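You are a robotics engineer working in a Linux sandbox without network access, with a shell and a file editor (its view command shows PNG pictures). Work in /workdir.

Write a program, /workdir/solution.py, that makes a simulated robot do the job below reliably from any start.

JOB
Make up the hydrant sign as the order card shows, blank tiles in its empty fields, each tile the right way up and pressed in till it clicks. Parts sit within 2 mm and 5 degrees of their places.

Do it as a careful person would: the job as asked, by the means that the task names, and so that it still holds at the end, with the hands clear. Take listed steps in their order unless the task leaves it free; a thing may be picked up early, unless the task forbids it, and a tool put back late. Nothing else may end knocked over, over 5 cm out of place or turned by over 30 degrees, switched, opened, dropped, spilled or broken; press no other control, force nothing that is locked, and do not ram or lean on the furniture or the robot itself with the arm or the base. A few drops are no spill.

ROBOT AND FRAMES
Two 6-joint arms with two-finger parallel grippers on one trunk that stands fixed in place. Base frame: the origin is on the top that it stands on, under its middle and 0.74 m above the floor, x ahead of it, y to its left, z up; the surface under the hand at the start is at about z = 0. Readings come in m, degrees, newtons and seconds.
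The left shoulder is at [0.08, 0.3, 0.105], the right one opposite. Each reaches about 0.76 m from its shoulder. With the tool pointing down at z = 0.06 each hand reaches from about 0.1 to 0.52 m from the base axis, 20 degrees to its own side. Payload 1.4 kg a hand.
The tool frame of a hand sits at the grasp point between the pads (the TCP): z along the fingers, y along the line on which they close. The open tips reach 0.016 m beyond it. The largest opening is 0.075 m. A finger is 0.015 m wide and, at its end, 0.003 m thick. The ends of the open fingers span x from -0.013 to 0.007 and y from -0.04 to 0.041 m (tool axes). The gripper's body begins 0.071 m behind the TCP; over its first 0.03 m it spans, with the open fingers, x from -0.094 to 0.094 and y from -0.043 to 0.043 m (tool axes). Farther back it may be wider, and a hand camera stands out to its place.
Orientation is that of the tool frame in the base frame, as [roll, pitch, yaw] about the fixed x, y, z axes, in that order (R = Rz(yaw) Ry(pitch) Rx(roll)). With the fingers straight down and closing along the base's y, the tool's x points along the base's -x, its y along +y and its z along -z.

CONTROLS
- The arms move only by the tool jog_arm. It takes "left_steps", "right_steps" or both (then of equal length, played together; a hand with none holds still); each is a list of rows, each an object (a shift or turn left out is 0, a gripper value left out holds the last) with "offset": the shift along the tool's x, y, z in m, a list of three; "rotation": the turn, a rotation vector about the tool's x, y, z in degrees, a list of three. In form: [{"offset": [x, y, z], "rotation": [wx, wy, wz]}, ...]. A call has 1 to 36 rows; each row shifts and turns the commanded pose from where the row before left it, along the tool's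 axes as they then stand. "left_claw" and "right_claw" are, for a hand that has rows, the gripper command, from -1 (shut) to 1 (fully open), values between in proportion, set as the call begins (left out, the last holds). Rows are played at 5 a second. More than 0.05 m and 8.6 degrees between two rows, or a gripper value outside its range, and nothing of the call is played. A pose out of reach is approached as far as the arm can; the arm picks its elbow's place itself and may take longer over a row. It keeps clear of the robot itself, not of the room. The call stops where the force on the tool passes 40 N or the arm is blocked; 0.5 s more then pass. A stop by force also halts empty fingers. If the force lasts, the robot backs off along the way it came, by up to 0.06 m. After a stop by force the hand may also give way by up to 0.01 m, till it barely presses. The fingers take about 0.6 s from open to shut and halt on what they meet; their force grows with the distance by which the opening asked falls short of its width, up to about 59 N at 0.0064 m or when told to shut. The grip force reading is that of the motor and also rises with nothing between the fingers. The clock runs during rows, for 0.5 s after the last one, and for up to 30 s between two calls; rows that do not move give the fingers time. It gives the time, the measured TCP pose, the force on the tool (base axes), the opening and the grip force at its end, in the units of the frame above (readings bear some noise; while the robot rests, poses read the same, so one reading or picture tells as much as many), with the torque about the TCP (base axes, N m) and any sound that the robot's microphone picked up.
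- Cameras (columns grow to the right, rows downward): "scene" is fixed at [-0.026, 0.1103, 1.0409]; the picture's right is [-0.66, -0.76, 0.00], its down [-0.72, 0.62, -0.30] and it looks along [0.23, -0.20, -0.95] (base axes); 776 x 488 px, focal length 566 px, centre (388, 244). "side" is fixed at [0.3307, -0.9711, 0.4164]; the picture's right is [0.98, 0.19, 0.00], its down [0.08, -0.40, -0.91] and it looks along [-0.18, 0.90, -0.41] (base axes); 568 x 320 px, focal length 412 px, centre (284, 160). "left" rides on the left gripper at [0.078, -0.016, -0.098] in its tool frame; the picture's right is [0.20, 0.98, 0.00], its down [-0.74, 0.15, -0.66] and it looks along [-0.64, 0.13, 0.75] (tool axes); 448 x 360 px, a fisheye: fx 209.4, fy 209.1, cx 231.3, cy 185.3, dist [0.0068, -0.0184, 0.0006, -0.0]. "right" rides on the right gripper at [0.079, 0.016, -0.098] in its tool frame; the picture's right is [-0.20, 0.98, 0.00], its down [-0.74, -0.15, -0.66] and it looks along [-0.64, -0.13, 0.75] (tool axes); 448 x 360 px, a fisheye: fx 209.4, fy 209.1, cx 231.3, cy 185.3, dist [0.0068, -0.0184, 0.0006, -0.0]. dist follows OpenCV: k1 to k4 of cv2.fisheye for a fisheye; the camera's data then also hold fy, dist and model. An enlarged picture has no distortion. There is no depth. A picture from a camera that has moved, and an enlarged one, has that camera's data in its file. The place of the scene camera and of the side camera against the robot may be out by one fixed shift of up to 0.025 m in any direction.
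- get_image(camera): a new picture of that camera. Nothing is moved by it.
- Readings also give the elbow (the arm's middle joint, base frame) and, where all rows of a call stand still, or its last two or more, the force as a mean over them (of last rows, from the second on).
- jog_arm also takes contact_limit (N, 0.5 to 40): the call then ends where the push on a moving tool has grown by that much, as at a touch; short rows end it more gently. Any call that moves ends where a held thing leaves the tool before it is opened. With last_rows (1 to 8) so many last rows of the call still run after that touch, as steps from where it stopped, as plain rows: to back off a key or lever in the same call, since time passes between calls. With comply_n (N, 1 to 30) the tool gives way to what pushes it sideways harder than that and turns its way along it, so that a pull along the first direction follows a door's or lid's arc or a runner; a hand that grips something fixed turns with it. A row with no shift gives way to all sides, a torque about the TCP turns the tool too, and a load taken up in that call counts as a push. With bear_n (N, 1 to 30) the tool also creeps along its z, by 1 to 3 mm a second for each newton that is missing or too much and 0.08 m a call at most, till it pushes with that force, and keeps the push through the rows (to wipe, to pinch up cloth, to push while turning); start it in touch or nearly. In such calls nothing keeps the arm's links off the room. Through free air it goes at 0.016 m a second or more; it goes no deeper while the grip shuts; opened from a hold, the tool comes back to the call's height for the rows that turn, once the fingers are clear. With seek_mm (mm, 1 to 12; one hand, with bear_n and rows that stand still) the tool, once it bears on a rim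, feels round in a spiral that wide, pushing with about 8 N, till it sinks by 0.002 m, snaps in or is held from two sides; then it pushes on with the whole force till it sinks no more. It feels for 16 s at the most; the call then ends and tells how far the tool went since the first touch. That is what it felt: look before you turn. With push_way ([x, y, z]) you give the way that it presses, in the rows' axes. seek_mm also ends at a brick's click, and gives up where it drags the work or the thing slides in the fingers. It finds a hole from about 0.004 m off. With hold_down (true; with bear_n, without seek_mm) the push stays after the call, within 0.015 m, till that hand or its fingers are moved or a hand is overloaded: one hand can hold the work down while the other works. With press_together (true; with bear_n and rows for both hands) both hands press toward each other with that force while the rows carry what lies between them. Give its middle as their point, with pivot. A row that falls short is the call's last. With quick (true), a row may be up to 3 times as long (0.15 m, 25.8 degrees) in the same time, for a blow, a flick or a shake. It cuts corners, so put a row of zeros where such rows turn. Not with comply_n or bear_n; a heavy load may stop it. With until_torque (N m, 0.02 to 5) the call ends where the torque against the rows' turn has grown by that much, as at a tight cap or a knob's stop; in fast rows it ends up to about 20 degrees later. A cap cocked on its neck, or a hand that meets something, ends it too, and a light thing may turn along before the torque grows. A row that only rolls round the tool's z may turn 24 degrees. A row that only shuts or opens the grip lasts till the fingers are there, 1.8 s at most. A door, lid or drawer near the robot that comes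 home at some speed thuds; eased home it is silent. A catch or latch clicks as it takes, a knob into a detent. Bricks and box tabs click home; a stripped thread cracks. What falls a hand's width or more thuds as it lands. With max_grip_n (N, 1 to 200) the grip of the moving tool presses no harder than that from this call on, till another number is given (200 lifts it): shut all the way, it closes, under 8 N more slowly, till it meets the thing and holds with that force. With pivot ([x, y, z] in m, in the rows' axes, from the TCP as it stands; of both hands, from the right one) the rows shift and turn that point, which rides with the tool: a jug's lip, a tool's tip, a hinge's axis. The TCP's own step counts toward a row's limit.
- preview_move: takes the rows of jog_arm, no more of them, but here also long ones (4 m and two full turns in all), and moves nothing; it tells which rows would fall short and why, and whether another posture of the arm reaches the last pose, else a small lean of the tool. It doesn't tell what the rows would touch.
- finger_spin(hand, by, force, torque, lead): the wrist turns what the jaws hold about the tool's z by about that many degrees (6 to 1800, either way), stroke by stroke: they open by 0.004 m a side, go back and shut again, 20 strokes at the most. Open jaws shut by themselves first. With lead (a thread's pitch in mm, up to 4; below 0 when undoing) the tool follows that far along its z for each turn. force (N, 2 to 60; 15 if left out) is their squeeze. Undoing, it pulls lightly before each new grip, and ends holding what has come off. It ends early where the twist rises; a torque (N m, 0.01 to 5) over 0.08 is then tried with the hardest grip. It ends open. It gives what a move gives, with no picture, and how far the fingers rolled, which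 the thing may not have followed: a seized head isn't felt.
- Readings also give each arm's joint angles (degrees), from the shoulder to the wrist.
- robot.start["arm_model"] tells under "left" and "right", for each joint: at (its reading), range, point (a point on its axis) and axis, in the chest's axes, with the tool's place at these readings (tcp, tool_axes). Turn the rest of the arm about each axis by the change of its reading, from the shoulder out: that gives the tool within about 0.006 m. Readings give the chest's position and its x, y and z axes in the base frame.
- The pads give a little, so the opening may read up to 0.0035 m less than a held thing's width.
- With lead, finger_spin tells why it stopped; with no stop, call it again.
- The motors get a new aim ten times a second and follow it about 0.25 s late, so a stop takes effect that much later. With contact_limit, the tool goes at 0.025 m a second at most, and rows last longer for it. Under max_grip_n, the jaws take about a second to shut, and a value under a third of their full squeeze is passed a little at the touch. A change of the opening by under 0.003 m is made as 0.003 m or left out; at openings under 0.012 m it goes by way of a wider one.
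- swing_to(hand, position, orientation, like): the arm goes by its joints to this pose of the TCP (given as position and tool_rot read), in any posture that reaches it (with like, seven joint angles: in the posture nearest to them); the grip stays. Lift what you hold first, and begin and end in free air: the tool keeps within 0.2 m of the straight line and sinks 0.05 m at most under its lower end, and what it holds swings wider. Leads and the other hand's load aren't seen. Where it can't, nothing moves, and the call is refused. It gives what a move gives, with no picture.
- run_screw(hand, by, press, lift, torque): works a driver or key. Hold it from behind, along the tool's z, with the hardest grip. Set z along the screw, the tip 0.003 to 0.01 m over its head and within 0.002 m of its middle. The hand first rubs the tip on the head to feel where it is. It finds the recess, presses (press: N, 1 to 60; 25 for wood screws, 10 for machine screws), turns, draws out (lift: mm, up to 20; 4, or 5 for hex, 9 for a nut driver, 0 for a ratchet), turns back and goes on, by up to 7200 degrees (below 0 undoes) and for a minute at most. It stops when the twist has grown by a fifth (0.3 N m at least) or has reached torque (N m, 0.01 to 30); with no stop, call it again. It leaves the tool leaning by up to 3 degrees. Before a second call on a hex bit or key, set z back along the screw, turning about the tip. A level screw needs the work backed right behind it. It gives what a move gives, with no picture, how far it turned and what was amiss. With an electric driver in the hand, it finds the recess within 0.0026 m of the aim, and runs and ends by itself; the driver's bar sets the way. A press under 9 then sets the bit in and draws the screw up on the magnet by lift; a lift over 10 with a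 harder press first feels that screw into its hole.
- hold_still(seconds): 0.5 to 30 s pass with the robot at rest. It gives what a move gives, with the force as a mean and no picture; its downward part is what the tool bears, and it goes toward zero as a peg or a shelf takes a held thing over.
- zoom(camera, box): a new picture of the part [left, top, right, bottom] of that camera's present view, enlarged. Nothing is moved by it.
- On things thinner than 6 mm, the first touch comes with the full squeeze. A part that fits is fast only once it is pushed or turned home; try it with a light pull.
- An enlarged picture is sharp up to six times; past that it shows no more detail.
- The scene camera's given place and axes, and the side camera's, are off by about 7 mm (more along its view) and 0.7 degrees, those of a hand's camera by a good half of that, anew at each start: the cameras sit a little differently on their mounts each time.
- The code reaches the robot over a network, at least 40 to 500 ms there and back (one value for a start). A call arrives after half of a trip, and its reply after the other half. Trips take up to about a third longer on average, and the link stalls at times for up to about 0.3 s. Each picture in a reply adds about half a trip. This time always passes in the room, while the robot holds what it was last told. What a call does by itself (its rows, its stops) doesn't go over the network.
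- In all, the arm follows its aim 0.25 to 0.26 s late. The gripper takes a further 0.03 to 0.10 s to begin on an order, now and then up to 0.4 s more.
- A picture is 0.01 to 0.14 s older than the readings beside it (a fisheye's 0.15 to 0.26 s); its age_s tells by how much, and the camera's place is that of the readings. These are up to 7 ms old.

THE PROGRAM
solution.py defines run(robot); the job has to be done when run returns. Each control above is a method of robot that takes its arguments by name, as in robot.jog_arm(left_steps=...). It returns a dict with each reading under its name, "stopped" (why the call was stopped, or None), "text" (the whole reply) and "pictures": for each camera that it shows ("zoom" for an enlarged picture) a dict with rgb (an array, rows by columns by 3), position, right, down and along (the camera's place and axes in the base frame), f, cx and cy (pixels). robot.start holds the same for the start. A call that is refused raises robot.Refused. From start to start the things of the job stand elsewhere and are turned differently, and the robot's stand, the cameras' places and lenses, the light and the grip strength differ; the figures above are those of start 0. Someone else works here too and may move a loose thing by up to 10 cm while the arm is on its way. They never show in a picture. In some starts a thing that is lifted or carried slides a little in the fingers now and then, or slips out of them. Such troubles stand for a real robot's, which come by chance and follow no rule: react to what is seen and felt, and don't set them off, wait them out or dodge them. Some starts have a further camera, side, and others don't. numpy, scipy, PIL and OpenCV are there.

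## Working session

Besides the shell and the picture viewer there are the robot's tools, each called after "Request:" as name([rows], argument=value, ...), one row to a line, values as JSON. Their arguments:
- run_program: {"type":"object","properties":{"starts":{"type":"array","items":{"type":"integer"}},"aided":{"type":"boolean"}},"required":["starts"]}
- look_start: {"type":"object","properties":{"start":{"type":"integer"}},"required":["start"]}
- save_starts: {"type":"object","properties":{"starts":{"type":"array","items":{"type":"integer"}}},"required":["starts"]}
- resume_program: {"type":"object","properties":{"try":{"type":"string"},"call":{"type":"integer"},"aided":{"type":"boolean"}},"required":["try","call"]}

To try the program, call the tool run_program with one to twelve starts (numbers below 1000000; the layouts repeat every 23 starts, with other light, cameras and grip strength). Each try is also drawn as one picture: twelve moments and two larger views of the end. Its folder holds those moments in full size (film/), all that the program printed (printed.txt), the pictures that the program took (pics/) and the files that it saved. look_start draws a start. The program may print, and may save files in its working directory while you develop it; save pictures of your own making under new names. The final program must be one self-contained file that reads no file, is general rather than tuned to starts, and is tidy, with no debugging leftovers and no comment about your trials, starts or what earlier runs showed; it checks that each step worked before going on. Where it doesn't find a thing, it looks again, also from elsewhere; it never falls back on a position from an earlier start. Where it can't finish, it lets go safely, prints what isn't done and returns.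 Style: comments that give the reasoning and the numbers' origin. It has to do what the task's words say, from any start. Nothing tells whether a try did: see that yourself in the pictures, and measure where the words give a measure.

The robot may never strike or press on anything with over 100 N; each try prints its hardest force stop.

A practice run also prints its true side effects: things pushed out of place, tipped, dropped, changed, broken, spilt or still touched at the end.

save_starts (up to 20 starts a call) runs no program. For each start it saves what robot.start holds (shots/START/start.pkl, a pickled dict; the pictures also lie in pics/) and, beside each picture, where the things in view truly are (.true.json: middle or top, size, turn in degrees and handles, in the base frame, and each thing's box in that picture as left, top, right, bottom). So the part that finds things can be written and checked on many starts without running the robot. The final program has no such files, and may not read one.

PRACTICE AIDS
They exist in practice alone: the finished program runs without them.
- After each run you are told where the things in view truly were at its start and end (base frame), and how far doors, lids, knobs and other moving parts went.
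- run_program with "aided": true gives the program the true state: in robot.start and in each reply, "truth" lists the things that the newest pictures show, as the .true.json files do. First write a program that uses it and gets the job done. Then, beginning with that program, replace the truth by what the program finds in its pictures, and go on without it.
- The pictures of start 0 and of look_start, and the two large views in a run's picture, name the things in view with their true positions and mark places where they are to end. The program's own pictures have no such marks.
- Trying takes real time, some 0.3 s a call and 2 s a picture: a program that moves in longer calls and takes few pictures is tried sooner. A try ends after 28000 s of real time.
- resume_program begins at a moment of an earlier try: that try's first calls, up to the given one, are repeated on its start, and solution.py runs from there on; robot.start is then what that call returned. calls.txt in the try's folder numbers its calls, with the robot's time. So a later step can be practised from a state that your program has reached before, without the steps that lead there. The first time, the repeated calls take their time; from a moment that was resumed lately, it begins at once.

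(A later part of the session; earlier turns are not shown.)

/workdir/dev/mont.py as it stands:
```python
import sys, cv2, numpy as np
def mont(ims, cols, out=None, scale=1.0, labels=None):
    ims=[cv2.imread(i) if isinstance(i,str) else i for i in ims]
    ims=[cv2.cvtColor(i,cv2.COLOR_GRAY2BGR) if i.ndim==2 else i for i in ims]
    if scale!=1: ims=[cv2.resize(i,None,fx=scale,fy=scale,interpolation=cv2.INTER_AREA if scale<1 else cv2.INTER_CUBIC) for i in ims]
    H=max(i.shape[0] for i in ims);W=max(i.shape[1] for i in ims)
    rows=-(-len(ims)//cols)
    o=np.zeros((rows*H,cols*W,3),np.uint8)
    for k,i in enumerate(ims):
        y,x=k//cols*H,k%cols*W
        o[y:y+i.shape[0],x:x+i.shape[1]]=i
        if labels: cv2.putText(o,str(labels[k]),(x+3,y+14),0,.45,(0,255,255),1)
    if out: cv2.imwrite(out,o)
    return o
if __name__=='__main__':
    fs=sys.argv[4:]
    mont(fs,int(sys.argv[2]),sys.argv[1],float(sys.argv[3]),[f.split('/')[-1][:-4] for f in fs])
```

Request:
run_program(starts=[122,123,124,125,126,127,128,129,130,131,132,143])

```text
start 122: the program ran to its end; ended at 1152 s after 804 calls; force stops 0; side effects: none; picture: runs/044_start122/film.png
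truly, at the start (base frame, m): letter tile middle [0.181, -0.228, 0.005], turned -73.0 degrees; digit tile middle [0.315, 0.275, 0.005], turned -70.0 degrees; digit tile middle [0.412, -0.248, 0.005], turned -103.0 degrees; digit tile middle [0.181, 0.149, 0.005], turned -100.0 degrees; number tile middle [0.38, -0.393, 0.005], turned -37.0 degrees; digit tile middle [0.194, -0.301, 0.005], turned -106.0 degrees; digit tile middle [0.281, 0.159, 0.005], turned -85.0 degrees; comma tile middle [0.354, 0.333, 0.005], turned -81.0 degrees; digit tile middle [0.245, -0.243, 0.005], turned -93.0 degrees; blank tile middle [0.339, -0.244, 0.005], turned -89.0 degrees; blank tile middle [0.407, 0.235, 0.005], turned -110.0 degrees; narrow blank tile middle [0.243, -0.2, 0.005], turned -92.0 degrees; blank tile middle [0.162, 0.214, 0.005], turned -75.0 degrees; blank tile middle [0.483, 0.302, 0.005], turned -127.0 degrees; digit tile middle [0.344, 0.218, 0.005], turned -114.0 degrees; comma tile middle [0.279, -0.432, 0.005], turned 86.0 degrees
truly, at the end (base frame, m): letter tile middle [0.374, 0.067, 0.017], turned -89.0 degrees; digit tile middle [0.315, 0.069, 0.017], turned -91.0 degrees; digit tile middle [0.374, 0.002, 0.017], turned -90.0 degrees; digit tile middle [0.374, -0.025, 0.017], turned -90.0 degrees; number tile middle [0.378, -0.092, 0.017], turned -90.0 degrees; digit tile middle [0.374, 0.029, 0.017], turned -90.0 degrees; digit tile middle [0.315, 0.041, 0.017], turned -90.0 degrees; comma tile middle [0.315, 0.02, 0.017], turned -90.0 degrees; digit tile middle [0.315, -0.001, 0.017], turned -90.0 degrees; blank tile middle [0.315, -0.067, 0.017], turned -90.0 degrees; blank tile middle [0.263, 0.015, 0.017], turned -90.0 degrees; narrow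 blank tile middle [0.315, -0.088, 0.017], turned 90.0 degrees; blank tile middle [0.315, -0.109, 0.017], turned -90.0 degrees; blank tile middle [0.315, -0.039, 0.017], turned 90.0 degrees; digit tile middle [0.263, -0.013, 0.017], turned -91.0 degrees; comma tile middle [0.263, -0.034, 0.017], turned -90.0 degrees
Done: every tile has snapped in, and the sign reads as the card does.

start 123: the program ran to its end; ended at 1287 s after 842 calls; force stops 0; side effects: none; picture: runs/044_start123/film.png
truly, at the start (base frame, m): letter tile middle [0.252, -0.261, 0.005], turned -77.0 degrees; digit tile middle [0.317, 0.319, 0.005], turned -73.0 degrees; digit tile middle [0.388, -0.26, 0.005], turned -75.0 degrees; digit tile middle [0.165, 0.048, 0.005], turned -106.0 degrees; number tile middle [0.53, -0.285, 0.005], turned -65.0 degrees; digit tile middle [0.427, -0.32, 0.005], turned 99.0 degrees; digit tile middle [0.264, 0.173, 0.005], turned -86.0 degrees; comma tile middle [0.241, 0.326, 0.005], turned -147.0 degrees; digit tile middle [0.329, -0.306, 0.005], turned -107.0 degrees; blank tile middle [0.273, -0.209, 0.005], turned -113.0 degrees; blank tile middle [0.391, 0.215, 0.005], turned -102.0 degrees; narrow blank tile middle [0.115, -0.13, 0.005], turned -164.0 degrees; blank tile middle [0.185, 0.209, 0.005], turned -119.0 degrees; blank tile middle [0.436, 0.313, 0.005], turned -93.0 degrees; digit tile middle [0.294, 0.233, 0.005], turned -110.0 degrees; comma tile middle [0.232, -0.41, 0.005], turned 65.0 degrees
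truly, at the end (base frame, m): letter tile middle [0.374, 0.067, 0.017], turned -91.0 degrees; digit tile middle [0.374, 0.03, 0.017], turned -90.0 degrees; digit tile middle [0.374, 0.002, 0.017], turned -90.0 degrees; digit tile middle [0.374, -0.025, 0.017], turned -90.0 degrees; number tile middle [0.378, -0.092, 0.017], turned -90.0 degrees; digit tile middle [0.315, 0.069, 0.017], turned -90.0 degrees; digit tile middle [0.315, 0.041, 0.017], turned -90.0 degrees; comma tile middle [0.263, -0.034, 0.017], turned -90.0 degrees; digit tile middle [0.315, -0.001, 0.017], turned -90.0 degrees; blank tile middle [0.315, -0.067, 0.017], turned -90.0 degrees; blank tile middle [0.315, -0.039, 0.017], turned 90.0 degrees; narrow blank tile middle [0.315, -0.088, 0.017], turned -89.0 degrees; blank tile middle [0.263, 0.015, 0.017], turned -90.0 degrees; blank tile middle [0.315, -0.109, 0.017], turned 90.0 degrees; digit tile middle [0.263, -0.013, 0.017], turned -89.0 degrees; comma tile middle [0.315, 0.02, 0.017], turned -90.0 degrees
Done: every tile has snapped in, and the sign reads as the card does.

start 124: the program ran to its end; ended at 1221 s after 801 calls; force stops 0; side effects: none; picture: runs/044_start124/film.png
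truly, at the start (base frame, m): letter tile middle [0.143, -0.093, 0.005], turned -52.0 degrees; digit tile middle [0.269, 0.428, 0.005], turned -90.0 degrees; digit tile middle [0.369, -0.163, 0.005], turned -75.0 degrees; digit tile middle [0.113, 0.136, 0.005], turned -101.0 degrees; number tile middle [0.37, -0.248, 0.005], turned -79.0 degrees; digit tile middle [0.218, -0.185, 0.005], turned 68.0 degrees; digit tile middle [0.261, 0.273, 0.005], turned -89.0 degrees; comma tile middle [0.345, 0.264, 0.005], turned -122.0 degrees; digit tile middle [0.286, -0.169, 0.005], turned -109.0 degrees; blank tile middle [0.329, -0.102, 0.005], turned -90.0 degrees; blank tile middle [0.41, 0.318, 0.005], turned -85.0 degrees; narrow blank tile middle [0.125, 0.002, 0.005], turned -72.0 degrees; blank tile middle [0.166, 0.238, 0.005], turned -90.0 degrees; blank tile middle [0.442, 0.381, 0.005], turned -93.0 degrees; digit tile middle [0.315, 0.351, 0.005], turned -87.0 degrees; comma tile middle [0.148, -0.179, 0.005], turned 163.0 degrees
truly, at the end (base frame, m): letter tile middle [0.374, 0.167, 0.017], turned -90.0 degrees; digit tile middle [0.315, 0.168, 0.017], turned -90.0 degrees; digit tile middle [0.374, 0.102, 0.017], turned -90.0 degrees; digit tile middle [0.374, 0.075, 0.017], turned -90.0 degrees; number tile middle [0.378, 0.008, 0.017], turned -90.0 degrees; digit tile middle [0.374, 0.13, 0.017], turned -90.0 degrees; digit tile middle [0.315, 0.141, 0.017], turned -90.0 degrees; comma tile middle [0.315, 0.12, 0.017], turned -89.0 degrees; digit tile middle [0.315, 0.099, 0.017], turned -90.0 degrees; blank tile middle [0.263, 0.115, 0.017], turned 90.0 degrees; blank tile middle [0.315, 0.033, 0.017], turned 91.0 degrees; narrow blank tile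 middle [0.315, 0.012, 0.017], turned -90.0 degrees; blank tile middle [0.315, 0.061, 0.017], turned -90.0 degrees; blank tile middle [0.315, -0.008, 0.017], turned -90.0 degrees; digit tile middle [0.263, 0.087, 0.017], turned -90.0 degrees; comma tile middle [0.263, 0.066, 0.017], turned -90.0 degrees
Done: every tile has snapped in, and the sign reads as the card does.

start 125: the program ran to its end; ended at 1607 s after 848 calls; force stops 0; side effects: none; picture: runs/044_start125/film.png
truly, at the start (base frame, m): letter tile middle [0.116, -0.136, 0.005], turned -67.0 degrees; digit tile middle [0.325, 0.332, 0.005], turned -72.0 degrees; digit tile middle [0.39, -0.162, 0.005], turned -143.0 degrees; digit tile middle [0.162, 0.197, 0.005], turned -58.0 degrees; number tile middle [0.439, -0.238, 0.005], turned 47.0 degrees; digit tile middle [0.38, -0.348, 0.005], turned 147.0 degrees; digit tile middle [0.438, 0.225, 0.005], turned -88.0 degrees; comma tile middle [0.263, 0.339, 0.005], turned 108.0 degrees; digit tile middle [0.197, -0.227, 0.005], turned -54.0 degrees; blank tile middle [0.325, -0.191, 0.005], turned -77.0 degrees; blank tile middle [0.496, 0.266, 0.005], turned -105.0 degrees; narrow blank tile middle [0.166, 0.001, 0.005], turned 118.0 degrees; blank tile middle [0.302, 0.227, 0.005], turned -106.0 degrees; blank tile middle [0.45, 0.339, 0.005], turned -77.0 degrees; digit tile middle [0.354, 0.277, 0.005], turned -94.0 degrees; comma tile middle [0.257, -0.267, 0.005], turned 179.0 degrees
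truly, at the end (base frame, m): letter tile middle [0.374, 0.117, 0.017], turned -90.0 degrees; digit tile middle [0.374, 0.08, 0.017], turned -90.0 degrees; digit tile middle [0.374, 0.052, 0.017], turned -90.0 degrees; digit tile middle [0.374, 0.025, 0.017], turned -90.0 degrees; number tile middle [0.378, -0.042, 0.017], turned -90.0 degrees; digit tile middle [0.315, 0.119, 0.017], turned -90.0 degrees; digit tile middle [0.315, 0.091, 0.017], turned -90.0 degrees; comma tile middle [0.315, 0.07, 0.017], turned -89.0 degrees; digit tile middle [0.315, 0.049, 0.017], turned -90.0 degrees; blank tile middle [0.315, -0.059, 0.017], turned -90.0 degrees; blank tile middle [0.263, 0.065, 0.017], turned 90.0 degrees; narrow blank tile middle [0.315, -0.038, 0.017], turned 90.0 degrees; blank tile middle [0.315, 0.011, 0.017], turned -90.0 degrees; blank tile middle [0.315, -0.017, 0.017], turned 90.0 degrees; digit tile middle [0.263, 0.037, 0.017], turned -90.0 degrees; comma tile middle [0.263, 0.016, 0.017], turned -90.0 degrees
Done: every tile has snapped in, and the sign reads as the card does.

start 126: the program ran to its end; ended at 2538 s after 1574 calls; force stops 0; side effects: none; picture: runs/044_start126/film.png
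truly, at the start (base frame, m): letter tile middle [0.215, -0.181, 0.005], turned 66.0 degrees; digit tile middle [0.319, 0.399, 0.005], turned -81.0 degrees; digit tile middle [0.371, -0.109, 0.005], turned -60.0 degrees; digit tile middle [0.169, 0.158, 0.005], turned -93.0 degrees; number tile middle [0.46, -0.22, 0.005], turned 18.0 degrees; digit tile middle [0.383, -0.251, 0.005], turned -89.0 degrees; digit tile middle [0.272, 0.273, 0.005], turned -56.0 degrees; comma tile middle [0.202, 0.403, 0.005], turned -51.0 degrees; digit tile middle [0.329, -0.186, 0.005], turned -102.0 degrees; blank tile middle [0.28, -0.118, 0.005], turned -76.0 degrees; blank tile middle [0.39, 0.333, 0.005], turned -113.0 degrees; narrow blank tile middle [0.108, -0.003, 0.005], turned 145.0 degrees; blank tile middle [0.126, 0.22, 0.005], turned -90.0 degrees; blank tile middle [0.479, 0.306, 0.005], turned -66.0 degrees; digit tile middle [0.266, 0.343, 0.005], turned -83.0 degrees; comma tile middle [0.294, -0.305, 0.005], turned -73.0 degrees
truly, at the end (base frame, m): letter tile middle [0.374, 0.167, 0.017], turned -90.0 degrees; digit tile middle [0.315, 0.168, 0.017], turned -90.0 degrees; digit tile middle [0.374, 0.102, 0.017], turned -90.0 degrees; digit tile middle [0.374, 0.075, 0.017], turned -90.0 degrees; number tile middle [0.378, 0.008, 0.017], turned -90.0 degrees; digit tile middle [0.374, 0.13, 0.017], turned -90.0 degrees; digit tile middle [0.315, 0.141, 0.017], turned -90.0 degrees; comma tile middle [0.315, 0.12, 0.017], turned -90.0 degrees; digit tile middle [0.315, 0.099, 0.017], turned -90.0 degrees; blank tile middle [0.315, 0.033, 0.017], turned -90.0 degrees; blank tile middle [0.263, 0.115, 0.017], turned -89.0 degrees; narrow blank tile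 middle [0.315, 0.012, 0.017], turned 90.0 degrees; blank tile middle [0.315, 0.061, 0.017], turned 90.0 degrees; blank tile middle [0.315, -0.008, 0.017], turned 90.0 degrees; digit tile middle [0.263, 0.087, 0.017], turned -90.0 degrees; comma tile middle [0.263, 0.066, 0.017], turned -89.0 degrees
Done: every tile has snapped in, and the sign reads as the card does.

start 127: the program ran to its end; ended at 1355 s after 880 calls; force stops 0; side effects: none; picture: runs/044_start127/film.png
truly, at the start (base frame, m): letter tile middle [0.206, -0.347, 0.005], turned -112.0 degrees; digit tile middle [0.313, 0.263, 0.005], turned -62.0 degrees; digit tile middle [0.383, -0.277, 0.005], turned -92.0 degrees; digit tile middle [0.118, 0.023, 0.005], turned -109.0 degrees; number tile middle [0.451, -0.403, 0.005], turned 114.0 degrees; digit tile middle [0.386, -0.349, 0.005], turned -160.0 degrees; digit tile middle [0.258, 0.127, 0.005], turned -80.0 degrees; comma tile middle [0.236, 0.178, 0.005], turned -90.0 degrees; digit tile middle [0.285, -0.313, 0.005], turned -92.0 degrees; blank tile middle [0.291, -0.254, 0.005], turned -84.0 degrees; blank tile middle [0.392, 0.178, 0.005], turned -78.0 degrees; narrow blank tile middle [0.212, -0.28, 0.005], turned 117.0 degrees; blank tile middle [0.168, 0.187, 0.005], turned -97.0 degrees; blank tile middle [0.455, 0.215, 0.005], turned -102.0 degrees; digit tile middle [0.185, 0.127, 0.005], turned -100.0 degrees; comma tile middle [0.24, -0.48, 0.005], turned 136.0 degrees
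truly, at the end (base frame, m): letter tile middle [0.374, 0.016, 0.017], turned -90.0 degrees; digit tile middle [0.374, -0.02, 0.017], turned -90.0 degrees; digit tile middle [0.374, -0.048, 0.017], turned -90.0 degrees; digit tile middle [0.374, -0.075, 0.017], turned -90.0 degrees; number tile middle [0.378, -0.142, 0.017], turned -90.0 degrees; digit tile middle [0.315, 0.018, 0.017], turned -90.0 degrees; digit tile middle [0.315, -0.009, 0.017], turned -90.0 degrees; comma tile middle [0.315, -0.03, 0.017], turned -90.0 degrees; digit tile middle [0.315, -0.051, 0.017], turned -90.0 degrees; blank tile middle [0.315, -0.117, 0.017], turned -91.0 degrees; blank tile middle [0.315, -0.089, 0.017], turned -90.0 degrees; narrow blank tile middle [0.315, -0.138, 0.017], turned 91.0 degrees; blank tile middle [0.315, -0.159, 0.017], turned 90.0 degrees; blank tile middle [0.263, -0.035, 0.017], turned 90.0 degrees; digit tile middle [0.263, -0.063, 0.017], turned -90.0 degrees; comma tile middle [0.263, -0.084, 0.017], turned -91.0 degrees
Done: every tile has snapped in, and the sign reads as the card does.

start 128: the program ran to its end; ended at 1424 s after 975 calls; force stops 0; side effects: none; picture: runs/044_start128/film.png
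truly, at the start (base frame, m): letter tile middle [0.231, -0.372, 0.005], turned -98.0 degrees; digit tile middle [0.231, 0.182, 0.005], turned -88.0 degrees; digit tile middle [0.39, -0.321, 0.005], turned -85.0 degrees; digit tile middle [0.256, 0.069, 0.005], turned -91.0 degrees; number tile middle [0.415, -0.402, 0.005], turned -147.0 degrees; digit tile middle [0.319, -0.506, 0.005], turned -179.0 degrees; digit tile middle [0.321, 0.056, 0.005], turned 147.0 degrees; comma tile middle [0.257, 0.249, 0.005], turned -7.0 degrees; digit tile middle [0.323, -0.366, 0.005], turned -89.0 degrees; blank tile middle [0.311, -0.31, 0.005], turned -72.0 degrees; blank tile middle [0.291, 0.178, 0.005], turned -85.0 degrees; narrow blank tile middle [0.122, -0.245, 0.005], turned 69.0 degrees; blank tile middle [0.256, 0.122, 0.005], turned -82.0 degrees; blank tile middle [0.389, 0.212, 0.005], turned -99.0 degrees; digit tile middle [0.411, 0.154, 0.005], turned -95.0 degrees; comma tile middle [0.131, -0.486, 0.005], turned -50.0 degrees
truly, at the end (base frame, m): letter tile middle [0.374, -0.034, 0.017], turned -90.0 degrees; digit tile middle [0.315, -0.031, 0.017], turned -90.0 degrees; digit tile middle [0.374, -0.098, 0.017], turned -90.0 degrees; digit tile middle [0.374, -0.125, 0.017], turned -90.0 degrees; number tile middle [0.378, -0.192, 0.017], turned -90.0 degrees; digit tile middle [0.374, -0.071, 0.017], turned -89.0 degrees; digit tile middle [0.315, -0.059, 0.017], turned -89.0 degrees; comma tile middle [0.315, -0.08, 0.017], turned -90.0 degrees; digit tile middle [0.315, -0.101, 0.017], turned -90.0 degrees; blank tile middle [0.315, -0.167, 0.017], turned -90.0 degrees; blank tile middle [0.315, -0.139, 0.017], turned -90.0 degrees; narrow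 blank tile middle [0.315, -0.188, 0.017], turned -91.0 degrees; blank tile middle [0.315, -0.209, 0.017], turned 90.0 degrees; blank tile middle [0.263, -0.085, 0.017], turned -90.0 degrees; digit tile middle [0.263, -0.113, 0.017], turned -90.0 degrees; comma tile middle [0.263, -0.134, 0.017], turned -90.0 degrees
Done: every tile has snapped in, and the sign reads as the card does.

start 129: the program ran to its end; ended at 1495 s after 919 calls; force stops 0; side effects: none; picture: runs/044_start129/film.png
truly, at the start (base frame, m): letter tile middle [0.133, -0.109, 0.005], turned -82.0 degrees; digit tile middle [0.317, 0.381, 0.005], turned -83.0 degrees; digit tile middle [0.381, -0.155, 0.005], turned -87.0 degrees; digit tile middle [0.162, 0.164, 0.005], turned -103.0 degrees; number tile middle [0.46, -0.173, 0.005], turned -30.0 degrees; digit tile middle [0.385, -0.221, 0.005], turned -94.0 degrees; digit tile middle [0.301, 0.278, 0.005], turned -93.0 degrees; comma tile middle [0.128, 0.371, 0.005], turned -120.0 degrees; digit tile middle [0.229, -0.147, 0.005], turned -129.0 degrees; blank tile middle [0.289, -0.149, 0.005], turned -69.0 degrees; blank tile middle [0.383, 0.326, 0.005], turned -87.0 degrees; narrow blank tile middle [0.151, 0.076, 0.005], turned 55.0 degrees; blank tile middle [0.244, 0.322, 0.005], turned -79.0 degrees; blank tile middle [0.442, 0.41, 0.005], turned -66.0 degrees; digit tile middle [0.312, 0.33, 0.005], turned -85.0 degrees; comma tile middle [0.244, -0.231, 0.005], turned -67.0 degrees
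truly, at the end (base frame, m): letter tile middle [0.374, 0.167, 0.017], turned -90.0 degrees; digit tile middle [0.374, 0.129, 0.017], turned -90.0 degrees; digit tile middle [0.374, 0.102, 0.017], turned -90.0 degrees; digit tile middle [0.374, 0.075, 0.017], turned -90.0 degrees; number tile middle [0.378, 0.008, 0.017], turned -90.0 degrees; digit tile middle [0.315, 0.169, 0.017], turned -90.0 degrees; digit tile middle [0.315, 0.141, 0.017], turned -90.0 degrees; comma tile middle [0.315, 0.12, 0.017], turned -89.0 degrees; digit tile middle [0.315, 0.099, 0.017], turned -90.0 degrees; blank tile middle [0.315, -0.009, 0.017], turned -90.0 degrees; blank tile middle [0.315, 0.061, 0.017], turned 90.0 degrees; narrow blank tile middle [0.315, 0.012, 0.017], turned 90.0 degrees; blank tile middle [0.315, 0.033, 0.017], turned 90.0 degrees; blank tile middle [0.263, 0.115, 0.017], turned 90.0 degrees; digit tile middle [0.263, 0.087, 0.017], turned -90.0 degrees; comma tile middle [0.263, 0.066, 0.017], turned -90.0 degrees
Done: every tile has snapped in, and the sign reads as the card does.

start 130: the program ran to its end; ended at 1574 s after 906 calls; force stops 0; side effects: none; picture: runs/044_start130/film.png
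truly, at the start (base frame, m): letter tile middle [0.218, -0.347, 0.005], turned -117.0 degrees; digit tile middle [0.257, 0.23, 0.005], turned -105.0 degrees; digit tile middle [0.375, -0.286, 0.005], turned -37.0 degrees; digit tile middle [0.13, 0.054, 0.005], turned -73.0 degrees; number tile middle [0.476, -0.371, 0.005], turned 40.0 degrees; digit tile middle [0.406, -0.362, 0.005], turned -92.0 degrees; digit tile middle [0.27, 0.126, 0.005], turned -89.0 degrees; comma tile middle [0.258, 0.344, 0.005], turned -11.0 degrees; digit tile middle [0.293, -0.309, 0.005], turned -86.0 degrees; blank tile middle [0.294, -0.249, 0.005], turned -98.0 degrees; blank tile middle [0.394, 0.171, 0.005], turned -85.0 degrees; narrow blank tile middle [0.084, -0.144, 0.005], turned 100.0 degrees; blank tile middle [0.143, 0.151, 0.005], turned -102.0 degrees; blank tile middle [0.384, 0.279, 0.005], turned -62.0 degrees; digit tile middle [0.337, 0.208, 0.005], turned -102.0 degrees; comma tile middle [0.274, -0.36, 0.005], turned -131.0 degrees
truly, at the end (base frame, m): letter tile middle [0.374, 0.017, 0.017], turned -90.0 degrees; digit tile middle [0.315, 0.019, 0.017], turned -90.0 degrees; digit tile middle [0.374, -0.048, 0.017], turned -90.0 degrees; digit tile middle [0.374, -0.075, 0.017], turned -90.0 degrees; number tile middle [0.378, -0.142, 0.017], turned -90.0 degrees; digit tile middle [0.374, -0.021, 0.017], turned -90.0 degrees; digit tile middle [0.315, -0.009, 0.017], turned -90.0 degrees; comma tile middle [0.315, -0.03, 0.017], turned -90.0 degrees; digit tile middle [0.315, -0.051, 0.017], turned -90.0 degrees; blank tile middle [0.315, -0.117, 0.017], turned 90.0 degrees; blank tile middle [0.263, -0.035, 0.017], turned 90.0 degrees; narrow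 blank tile middle [0.315, -0.138, 0.017], turned 91.0 degrees; blank tile middle [0.315, -0.089, 0.017], turned 90.0 degrees; blank tile middle [0.315, -0.159, 0.017], turned -90.0 degrees; digit tile middle [0.263, -0.063, 0.017], turned -90.0 degrees; comma tile middle [0.263, -0.084, 0.017], turned -90.0 degrees
Done: every tile has snapped in, and the sign reads as the card does.

start 131: the program ran to its end; ended at 1525 s after 971 calls; force stops 0; side effects: none; picture: runs/044_start131/film.png
truly, at the start (base frame, m): letter tile middle [0.244, -0.193, 0.005], turned 99.0 degrees; digit tile middle [0.309, 0.344, 0.005], turned -135.0 degrees; digit tile middle [0.38, -0.205, 0.005], turned -75.0 degrees; digit tile middle [0.149, 0.124, 0.005], turned -57.0 degrees; number tile middle [0.482, -0.133, 0.005], turned 87.0 degrees; digit tile middle [0.354, -0.264, 0.005], turned -72.0 degrees; digit tile middle [0.29, 0.22, 0.005], turned -70.0 degrees; comma tile middle [0.15, 0.318, 0.005], turned 8.0 degrees; digit tile middle [0.215, -0.246, 0.005], turned -99.0 degrees; blank tile middle [0.321, -0.153, 0.005], turned -88.0 degrees; blank tile middle [0.403, 0.276, 0.005], turned -100.0 degrees; narrow blank tile middle [0.085, -0.12, 0.005], turned 166.0 degrees; blank tile middle [0.213, 0.226, 0.005], turned -108.0 degrees; blank tile middle [0.479, 0.261, 0.005], turned -91.0 degrees; digit tile middle [0.263, 0.278, 0.005], turned -79.0 degrees; comma tile middle [0.23, -0.322, 0.005], turned -110.0 degrees
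truly, at the end (base frame, m): letter tile middle [0.374, 0.117, 0.017], turned -91.0 degrees; digit tile middle [0.374, 0.079, 0.017], turned -90.0 degrees; digit tile middle [0.374, 0.052, 0.017], turned -90.0 degrees; digit tile middle [0.374, 0.025, 0.017], turned -90.0 degrees; number tile middle [0.378, -0.042, 0.017], turned -90.0 degrees; digit tile middle [0.315, 0.119, 0.017], turned -90.0 degrees; digit tile middle [0.315, 0.091, 0.017], turned -90.0 degrees; comma tile middle [0.315, 0.07, 0.017], turned -89.0 degrees; digit tile middle [0.315, 0.049, 0.017], turned -90.0 degrees; blank tile middle [0.263, 0.065, 0.017], turned -91.0 degrees; blank tile middle [0.315, -0.017, 0.017], turned -90.0 degrees; narrow blank tile middle [0.315, -0.038, 0.017], turned -91.0 degrees; blank tile middle [0.315, -0.058, 0.017], turned -90.0 degrees; blank tile middle [0.315, 0.011, 0.017], turned 90.0 degrees; digit tile middle [0.263, 0.037, 0.017], turned -90.0 degrees; comma tile middle [0.263, 0.016, 0.017], turned -89.0 degrees
Done: every tile has snapped in, and the sign reads as the card does.

start 132: the program ran to its end; ended at 1860 s after 1104 calls; force stops 0; side effects: none; picture: runs/044_start132/film.png
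truly, at the start (base frame, m): letter tile middle [0.119, -0.205, 0.005], turned 65.0 degrees; digit tile middle [0.251, 0.293, 0.005], turned -97.0 degrees; digit tile middle [0.392, -0.202, 0.005], turned -74.0 degrees; digit tile middle [0.155, 0.171, 0.005], turned -73.0 degrees; number tile middle [0.381, -0.285, 0.005], turned 1.0 degrees; digit tile middle [0.187, -0.241, 0.005], turned -103.0 degrees; digit tile middle [0.31, 0.166, 0.005], turned -91.0 degrees; comma tile middle [0.192, 0.353, 0.005], turned -10.0 degrees; digit tile middle [0.313, -0.294, 0.005], turned -100.0 degrees; blank tile middle [0.29, -0.233, 0.005], turned -82.0 degrees; blank tile middle [0.441, 0.169, 0.005], turned -65.0 degrees; narrow blank tile middle [0.104, -0.048, 0.005], turned -25.0 degrees; blank tile middle [0.225, 0.215, 0.005], turned -103.0 degrees; blank tile middle [0.402, 0.301, 0.005], turned -83.0 degrees; digit tile middle [0.366, 0.236, 0.005], turned -118.0 degrees; comma tile middle [0.181, -0.38, 0.005], turned -86.0 degrees
truly, at the end (base frame, m): letter tile middle [0.374, 0.067, 0.017], turned -90.0 degrees; digit tile middle [0.374, 0.029, 0.017], turned -90.0 degrees; digit tile middle [0.374, 0.002, 0.017], turned -90.0 degrees; digit tile middle [0.374, -0.025, 0.017], turned -90.0 degrees; number tile middle [0.378, -0.092, 0.017], turned -90.0 degrees; digit tile middle [0.315, 0.068, 0.017], turned -90.0 degrees; digit tile middle [0.315, 0.041, 0.017], turned -90.0 degrees; comma tile middle [0.315, 0.02, 0.017], turned -90.0 degrees; digit tile middle [0.315, -0.001, 0.017], turned -90.0 degrees; blank tile middle [0.315, -0.067, 0.017], turned -89.0 degrees; blank tile middle [0.315, -0.109, 0.017], turned -90.0 degrees; narrow blank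 tile middle [0.315, -0.088, 0.017], turned -89.0 degrees; blank tile middle [0.263, 0.015, 0.017], turned -90.0 degrees; blank tile middle [0.315, -0.039, 0.017], turned 90.0 degrees; digit tile middle [0.263, -0.013, 0.017], turned -90.0 degrees; comma tile middle [0.263, -0.034, 0.017], turned -90.0 degrees
Done: every tile has snapped in, and the sign reads as the card does.

start 143: the program ran to its end; ended at 1348 s after 954 calls; force stops 0; side effects: none; picture: runs/044_start143/film.png
truly, at the start (base frame, m): letter tile middle [0.087, -0.141, 0.005], turned 157.0 degrees; digit tile middle [0.302, 0.272, 0.005], turned -104.0 degrees; digit tile middle [0.421, -0.223, 0.005], turned -50.0 degrees; digit tile middle [0.19, 0.164, 0.005], turned -76.0 degrees; number tile middle [0.435, -0.289, 0.005], turned -163.0 degrees; digit tile middle [0.399, -0.394, 0.005], turned 31.0 degrees; digit tile middle [0.325, 0.173, 0.005], turned -88.0 degrees; comma tile middle [0.117, 0.365, 0.005], turned 139.0 degrees; digit tile middle [0.303, -0.31, 0.005], turned -113.0 degrees; blank tile middle [0.278, -0.238, 0.005], turned -128.0 degrees; blank tile middle [0.456, 0.22, 0.005], turned -71.0 degrees; narrow blank tile middle [0.188, -0.236, 0.005], turned -12.0 degrees; blank tile middle [0.142, 0.219, 0.005], turned -103.0 degrees; blank tile middle [0.281, 0.325, 0.005], turned -92.0 degrees; digit tile middle [0.385, 0.252, 0.005], turned -109.0 degrees; comma tile middle [0.301, -0.374, 0.005], turned -156.0 degrees
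truly, at the end (base frame, m): letter tile middle [0.374, 0.067, 0.017], turned -90.0 degrees; digit tile middle [0.374, 0.03, 0.017], turned -90.0 degrees; digit tile middle [0.374, 0.002, 0.017], turned -91.0 degrees; digit tile middle [0.374, -0.025, 0.017], turned -90.0 degrees; number tile middle [0.378, -0.092, 0.017], turned -90.0 degrees; digit tile middle [0.315, 0.069, 0.017], turned -90.0 degrees; digit tile middle [0.315, 0.041, 0.017], turned -90.0 degrees; comma tile middle [0.263, -0.034, 0.017], turned -91.0 degrees; digit tile middle [0.315, -0.001, 0.017], turned -90.0 degrees; blank tile middle [0.315, -0.067, 0.017], turned -90.0 degrees; blank tile middle [0.315, -0.039, 0.017], turned -90.0 degrees; narrow blank tile middle [0.315, -0.088, 0.017], turned 90.0 degrees; blank tile middle [0.263, 0.015, 0.017], turned -90.0 degrees; blank tile middle [0.315, -0.109, 0.017], turned -90.0 degrees; digit tile middle [0.263, -0.013, 0.017], turned -90.0 degrees; comma tile middle [0.315, 0.02, 0.017], turned -90.0 degrees
Done: every tile has snapped in, and the sign reads as the card does.
```

```bash
cd /workdir; cat > dev/summ.sh <<'EOF'
for d in $@; do echo "== $d: plans $(grep -c PLAN $d/out.txt) refused $(grep -c 'refused' $d/out.txt) rake $(grep -c RAKE $d/out.txt) fetch $(grep -c FETCH $d/out.txt) otherway $(grep -c 'OTHER WAY' $d/out.txt) suspect $(grep -c SUSPECT $d/out.txt)"; grep TROUBLE $d/out.txt | sed 's/.*Trouble: //' | sort | uniq -c | cut -c1-120; done
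EOF
bash dev/summ.sh runs/044_*
```

```text
== runs/044_start122: plans 23 refused 2 rake 0 fetch 0 otherway 0 suspect 0
== runs/044_start123: plans 25 refused 0 rake 0 fetch 0 otherway 0 suspect 0
      1 a tile is not where it was seen
== runs/044_start124: plans 23 refused 1 rake 0 fetch 0 otherway 0 suspect 0
== runs/044_start125: plans 25 refused 1 rake 0 fetch 0 otherway 0 suspect 0
      1 a tile has slipped from the fingers
== runs/044_start126: plans 36 refused 4 rake 1 fetch 0 otherway 0 suspect 0
      2 a tile has slipped from the fingers
      3 a tile is not where it was seen
      2 no tile for an open field is in reach
      1 the right arm was stopped on its way
== runs/044_start127: plans 23 refused 0 rake 0 fetch 0 otherway 1 suspect 0
      1 the fingers do not settle beside a tile
== runs/044_start128: plans 40 refused 12 rake 0 fetch 0 otherway 0 suspect 0
      1 a tile has shifted in the fingers
== runs/044_start129: plans 30 refused 5 rake 0 fetch 0 otherway 0 suspect 0
      1 a tile is not where it was seen
== runs/044_start130: plans 26 refused 1 rake 0 fetch 0 otherway 0 suspect 0
      1 a tile does not go into its recess
      1 no tile for an open field is in reach
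== runs/044_start131: plans 49 refused 21 rake 1 fetch 0 otherway 0 suspect 0
      2 no tile for an open field is in reach
== runs/044_start132: plans 34 refused 4 rake 0 fetch 0 otherway 0 suspect 0
      1 a tile has gone from under the hand
== runs/044_start143: plans 53 refused 27 rake 1 fetch 0 otherway 0 suspect 0
      1 a tile is not where it was seen
      2 no tile for an open field is in reach
```

```bash
cd /workdir && grep -E "PLAN|TROUBLE|STRAY|RAKE|raked|FETCH|refused|OTHER|INSPECT|too near|stopped|\] survey|heard" runs/044_start126/out.txt | grep -v "preview_move" | grep -v "'snap'" | sed 's/np.float64//g; s/array//g' | cut -c1-210 | sed -n 1,90p
```

```text
[128 138s] survey [((9.0, 38.0, 12.0), ([  87., -273.]), (0.48)), ((9.0, 38.0, 25.0), ([  86., -273.]), (0.39))]
[129 138s] PLAN left (25.0, 38.0) [ -78.71 -148.44   -7.3    -0.      0.    177.33] 0 [0. 0. 0.] (3, 180)
[161 207s] PLAN left (12.0, 38.0) [-323.27 -116.17   -7.3     0.      0.     39.88] 180 [  0.   0. 180.] (7, 0)
[193 264s] PLAN left (25.0, 38.0) [-193.08  -46.46   -7.3     0.      0.     34.13] 180 [  0.   0. 180.] (6, 0)
[225 316s] PLAN left (25.0, 38.0) [-318.89    1.25   -7.3     0.      0.      9.23] 0 [0. 0. 0.] (5, 0)
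[257 368s] PLAN left (25.0, 38.0) [188.62  52.07  -7.3    0.     0.    29.38] 180 [-34.35   0.   176.69] [ 198.07 -100.28   -7.3     0.      0.    -45.  ]
[276 403s] PLAN left (25.0, 38.0) [197.83 -99.79  -7.3    0.     0.   -44.9 ] 180 [  0.   0. 180.] (2, 0)
[312 458s] PLAN left (25.0, 38.0) [ 260.85 -103.59   -7.3    -0.     -0.    156.12] 90 [-17.26  17.26  88.79] [218.06 -99.9   -7.3    0.     0.    90.  ]
[319 472s] TROUBLE <run_path>.Trouble: a tile is not where it was seen
[330 483s] survey [((9.0, 38.0, 12.0), ([  86., -273.]), (0.5)), ((9.0, 38.0, 12.0), ([  84., -273.]), (0.38))]
[330 483s] PLAN left (25.0, 38.0) [ 260.85 -103.59   -7.3    -0.     -0.    156.12] 90 [-20.13  15.44 103.54] [218.06 -99.9   -7.3    0.     0.    90.  ]
[336 506s] TROUBLE <run_path>.Trouble: a tile is not where it was seen
[347 517s] survey [((9.0, 38.0, 12.0), ([  87., -273.]), (0.55)), ((9.0, 38.0, 12.0), ([  84., -273.]), (0.42))]
[438 667s] INSPECT left (25.0, 38.0) [-252.85   71.61   -7.3     0.     -0.    156.42]
[452 683s] INSPECT left (25.0, 38.0) [-140.66 -191.64   -7.3    -0.     -0.      0.03]
[458 694s] INSPECT left (25.0, 38.0) [-319.72 -100.05   -7.3     0.      0.      6.48]
[464 703s] INSPECT left (25.0, 38.0) [-225.45  160.66   -7.3     0.      0.     23.99]
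[474 720s] INSPECT right (25.0, 38.0) [265.72  10.13  -7.3   -0.    -0.   168.24]
[479 727s] INSPECT right (12.0, 38.0) [  82.44 -209.8    -7.3    -0.      0.     54.84]
[484 733s] INSPECT right (25.0, 38.0) [197.89 -38.28  -7.3    0.     0.    13.72]
[490 746s] INSPECT right (50.0, 24.0) [298.87 141.05  -7.3    0.    -0.   107.82]
[497 761s] INSPECT right (12.0, 38.0) [384.56 -24.35  -7.3    0.    -0.    17.18]
[507 782s] INSPECT left (25.0, 38.0) [-191.38   48.75   -7.3     0.     -0.      4.64]
[516 797s] INSPECT right (25.0, 38.0) [330.48  64.59  -7.3    0.    -0.     1.81]
[521 808s] PLAN right (12.0, 38.0) [384.56 -24.35  -7.3    0.    -0.    17.18] 0 [0. 0. 0.] (15, 0)
[551 859s] PLAN left (25.0, 38.0) [-319.72 -100.05   -7.3     0.      0.      6.48] 180 [  0.   0. 180.] (14, 0)
[583 917s] PLAN left (25.0, 38.0) [-252.85   71.61   -7.3     0.     -0.    156.42] 0 [0. 0. 0.] (13, 180)
[616 974s] PLAN left (25.0, 38.0) [-191.38   48.75   -7.3     0.     -0.      4.64] 180 [  0.   0. 180.] (16, 0)
[648 1031s] PLAN left (25.0, 38.0) [265.72  10.13  -7.3   -0.    -0.   168.24] 270 [-16.35 -21.3  -73.73] [ 178.82 -140.65   -7.3     0.      0.    180.  ]
[668 1076s] PLAN left (25.0, 38.0) [ 180.47 -142.35   -7.3     0.      0.    179.87] 0 [0. 0. 0.] (8, 180)
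[702 1133s] PLAN left (12.0, 38.0) [  82.44 -209.8    -7.3    -0.      0.     54.84] 90 [  0.   0. 105.] [  79.22 -162.54   -7.3     0.      0.      0.  ]
[721 1168s] PLAN left (12.0, 38.0) [  79.86 -162.49   -7.3     0.      0.      0.22] 180 [  0.   0. 180.] (11, 0)
[751 1216s] PLAN right (25.0, 38.0) [197.89 -38.28  -7.3    0.     0.    13.72] 0 [0. 0. 0.] (10, 0)
[784 1274s] PLAN left (25.0, 38.0) [-140.66 -191.64   -7.3    -0.     -0.      0.03] 270 [ 17.26  17.26 -88.79] [ -41.14 -144.81   -7.3     0.      0.      0.  ]
[787 1278s] refused
[787 1278s] PLAN left (25.0, 38.0) [-140.66 -191.64   -7.3    -0.     -0.      0.03] 90 [  0.   0. 105.] [ -41.14 -144.81   -7.3     0.      0.      0.  ]
[788 1278s] refused
[788 1278s] PLAN left (25.0, 38.0) [-140.66 -191.64   -7.3    -0.     -0.      0.03] 270 [  0.   0. -75.] [ -41.14 -144.81   -7.3     0.      0.      0.  ]
[789 1278s] refused
[789 1278s] PLAN left (25.0, 38.0) [-140.66 -191.64   -7.3    -0.     -0.      0.03] 270 [ 14.39  18.75 -74.02] [ -41.14 -144.81   -7.3     0.      0.      0.  ]
[790 1278s] refused
[790 1278s] PLAN left (25.0, 38.0) [-140.66 -191.64   -7.3    -0.     -0.      0.03] 270 [  -0.   -0. -105.] [ -41.14 -144.81   -7.3     0.      0.      0.  ]
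[805 1303s]    * jog_arm {'stopped': 'stopped in row 6 (left hand): the held thing left the tool; the commanded pose is now the measured one', 'stopped in row 6 (left hand)': 'the held thing left the tool; the 
[806 1304s] TROUBLE <run_path>.Trouble: a tile has slipped from the fingers
[817 1313s] survey [((9.0, 38.0, 12.0), ([  87., -273.]), (0.5)), ((12.0, 38.0), ([  78., -274.]), (0.46))]
[818 1313s] STRAY 0.04 [-81.84 -85.42   9.     0.     0.    -0.45] {0}
[912 1464s] INSPECT left (25.0, 38.0) [-132.26 -188.69   -7.3    -0.     -0.    161.68]
[916 1472s] PLAN left (25.0, 38.0) [-225.45  160.66   -7.3     0.      0.     23.99] 0 [  0. -25.   0.] [-226.39  131.75   -7.3     0.      0.      0.  ]
[934 1504s] PLAN left (25.0, 38.0) [-229.62  132.04   -7.3     0.      0.      0.15] 0 [0. 0. 0.] (9, 180)
[944 1517s]    * jog_arm {'stopped': 'stopped in row 7 (left hand): the held thing left the tool; the commanded pose is now the measured one', 'stopped in row 7 (left hand)': 'the held thing left the tool; the 
[945 1518s] TROUBLE <run_path>.Trouble: a tile has slipped from the fingers
[956 1524s] survey [((9.0, 38.0, 12.0), ([  87., -273.]), (0.5)), ((12.0, 38.0), ([  78., -274.]), (0.42))]
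[957 1524s] STRAY 0.05 [-72.26 -85.69   9.     0.     0.   175.9 ] {0}
[1048 1673s] INSPECT left (25.0, 38.0) [-233.06  134.54   -7.3     0.     -0.     -1.05]
[1052 1678s] PLAN left (25.0, 38.0) [-132.26 -188.69   -7.3    -0.     -0.    161.68] 90 [ 0.  0. 90.] [ -41.14 -144.81   -7.3     0.      0.      0.  ]
[1072 1721s] PLAN left (25.0, 38.0) [ -42.13 -145.82   -7.3     0.      0.      0.21] 180 [  0.   0. 180.] (9, 0)
[1103 1772s] PLAN left (25.0, 38.0) [-233.06  134.54   -7.3     0.     -0.     -1.05] 0 [  0. -15.   0.] [-246.39  131.37   -7.3     0.      0.      0.  ]
[1122 1799s] PLAN left (25.0, 38.0) [-247.99  131.2    -7.3     0.      0.     -0.02] 0 [0. 0. 0.] (12, 180)
[1153 1855s] PLAN right (50.0, 24.0) [298.87 141.05  -7.3    0.    -0.   107.82] 90 [-17.26  17.26  88.79] [ 293.52  141.56   -7.3    -0.     -0.   -135.  ]
[1172 1889s] PLAN right (50.0, 24.0) [ 294.55  137.67   -7.3    -0.     -0.   -135.22] 0 [0. 0. 0.] (4, 0)
[1204 1950s] PLAN right (25.0, 38.0) [330.48  64.59  -7.3    0.    -0.     1.81] 180 [  0.   0. 180.] [196.93 -40.29  -7.3    0.     0.   135.  ]
[1227 1983s]    * jog_arm {'stopped': 'stopped in row 15 (right hand): the held thing left the tool; the commanded pose is now the measured one', 'stopped in row 15 (right hand)': 'the held thing left the tool;
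[1228 1984s] TROUBLE <run_path>.Trouble: the right arm was stopped on its way
[1239 1991s] survey [((9.0, 38.0, 12.0), ([  87., -273.]), (0.51)), ((9.0, 38.0, 25.0), ([  76., -272.]), (0.42))]
[1240 1991s] STRAY 0.03 [ 95.59 115.36   2.9  -24.11   6.53  25.58] {0}
[1327 2128s] INSPECT right (25.0, 38.0) [263.87  18.78  -7.3    0.    -0.    50.21]
[1331 2136s] PLAN right (25.0, 38.0) [263.87  18.78  -7.3    0.    -0.    50.21] 270 [ -0.  -0. -90.] [196.93 -40.29  -7.3    0.     0.   135.  ]
[1349 2165s] PLAN left (25.0, 38.0) [197.83 -43.08  -7.3    0.     0.   134.75] 180 [  0.   0. 180.] (1, 0)
[1387 2240s] TROUBLE <run_path>.Trouble: no tile for an open field is in reach
[1395 2240s] survey [((9.0, 38.0, 12.0), ([  87., -273.]), (0.5)), ((9.0, 38.0, 25.0), ([  86., -273.]), (0.4))]
[1482 2374s] RAKE right (25.0, 38.0) [ 260.85 -103.59  -16.3 ] [-0.77  0.64  0.  ] 12.0 0 0
[1487 2388s] raked [ 2.21 -1.04  0.26  0.    0.03 -0.25] [ 1.59 -0.63 -1.2 ]
[1488 2389s] TROUBLE <run_path>.Trouble: no tile for an open field is in reach
[1499 2398s] survey [((9.0, 38.0, 12.0), ([  86., -273.]), (0.51)), ((12.0, 38.0), ([  78., -274.]), (0.4))]
[1499 2398s] PLAN left (25.0, 38.0) [ 260.85 -103.59   -7.3    -0.     -0.    156.11] 90 [-14.39  18.75  74.02] [218.06 -99.9   -7.3    0.     0.    90.  ]
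[1506 2419s] TROUBLE <run_path>.Trouble: a tile is not where it was seen
[1517 2430s] survey [((9.0, 38.0, 12.0), ([  87., -273.]), (0.46)), ((9.0, 38.0, 25.0), ([  84., -272.]), (0.4))]
[1517 2430s] PLAN left (25.0, 38.0) [ 260.85 -103.59   -7.3    -0.     -0.    156.11] 0 [ 0. 22.  0.] [218.06 -99.9   -7.3    0.     0.   -90.  ]
[1536 2475s] PLAN left (25.0, 38.0) [219.59 -99.42  -7.3   -0.    -0.   -90.16] 180 [  0.   0. 180.] (0, 0)
```

```bash
cd /workdir && python3 dev/mont.py view/m.jpg 2 1.2 runs/044_start126/o0319_tiles.jpg runs/044_start126/o0336_tiles.jpg runs/044_start126/o1506_tiles.jpg $(ls runs/044_start126/o15[12]*_tiles.jpg | head -1); grep -E "seen" runs/044_start126/out.txt | tail -3
```

```text
[1506 2419s] TROUBLE <run_path>.Trouble: a tile is not where it was seen
[1524 2452s] seen 1.0 [-4.57 -0.06  6.4  -0.    0.08  0.31] (25.0, 38.0) rise 0.04
[1541 2483s] seen 1.0 [ 0.23  1.37  5.81  0.01 -0.03 -0.41] (25.0, 38.0) rise 0.12
```

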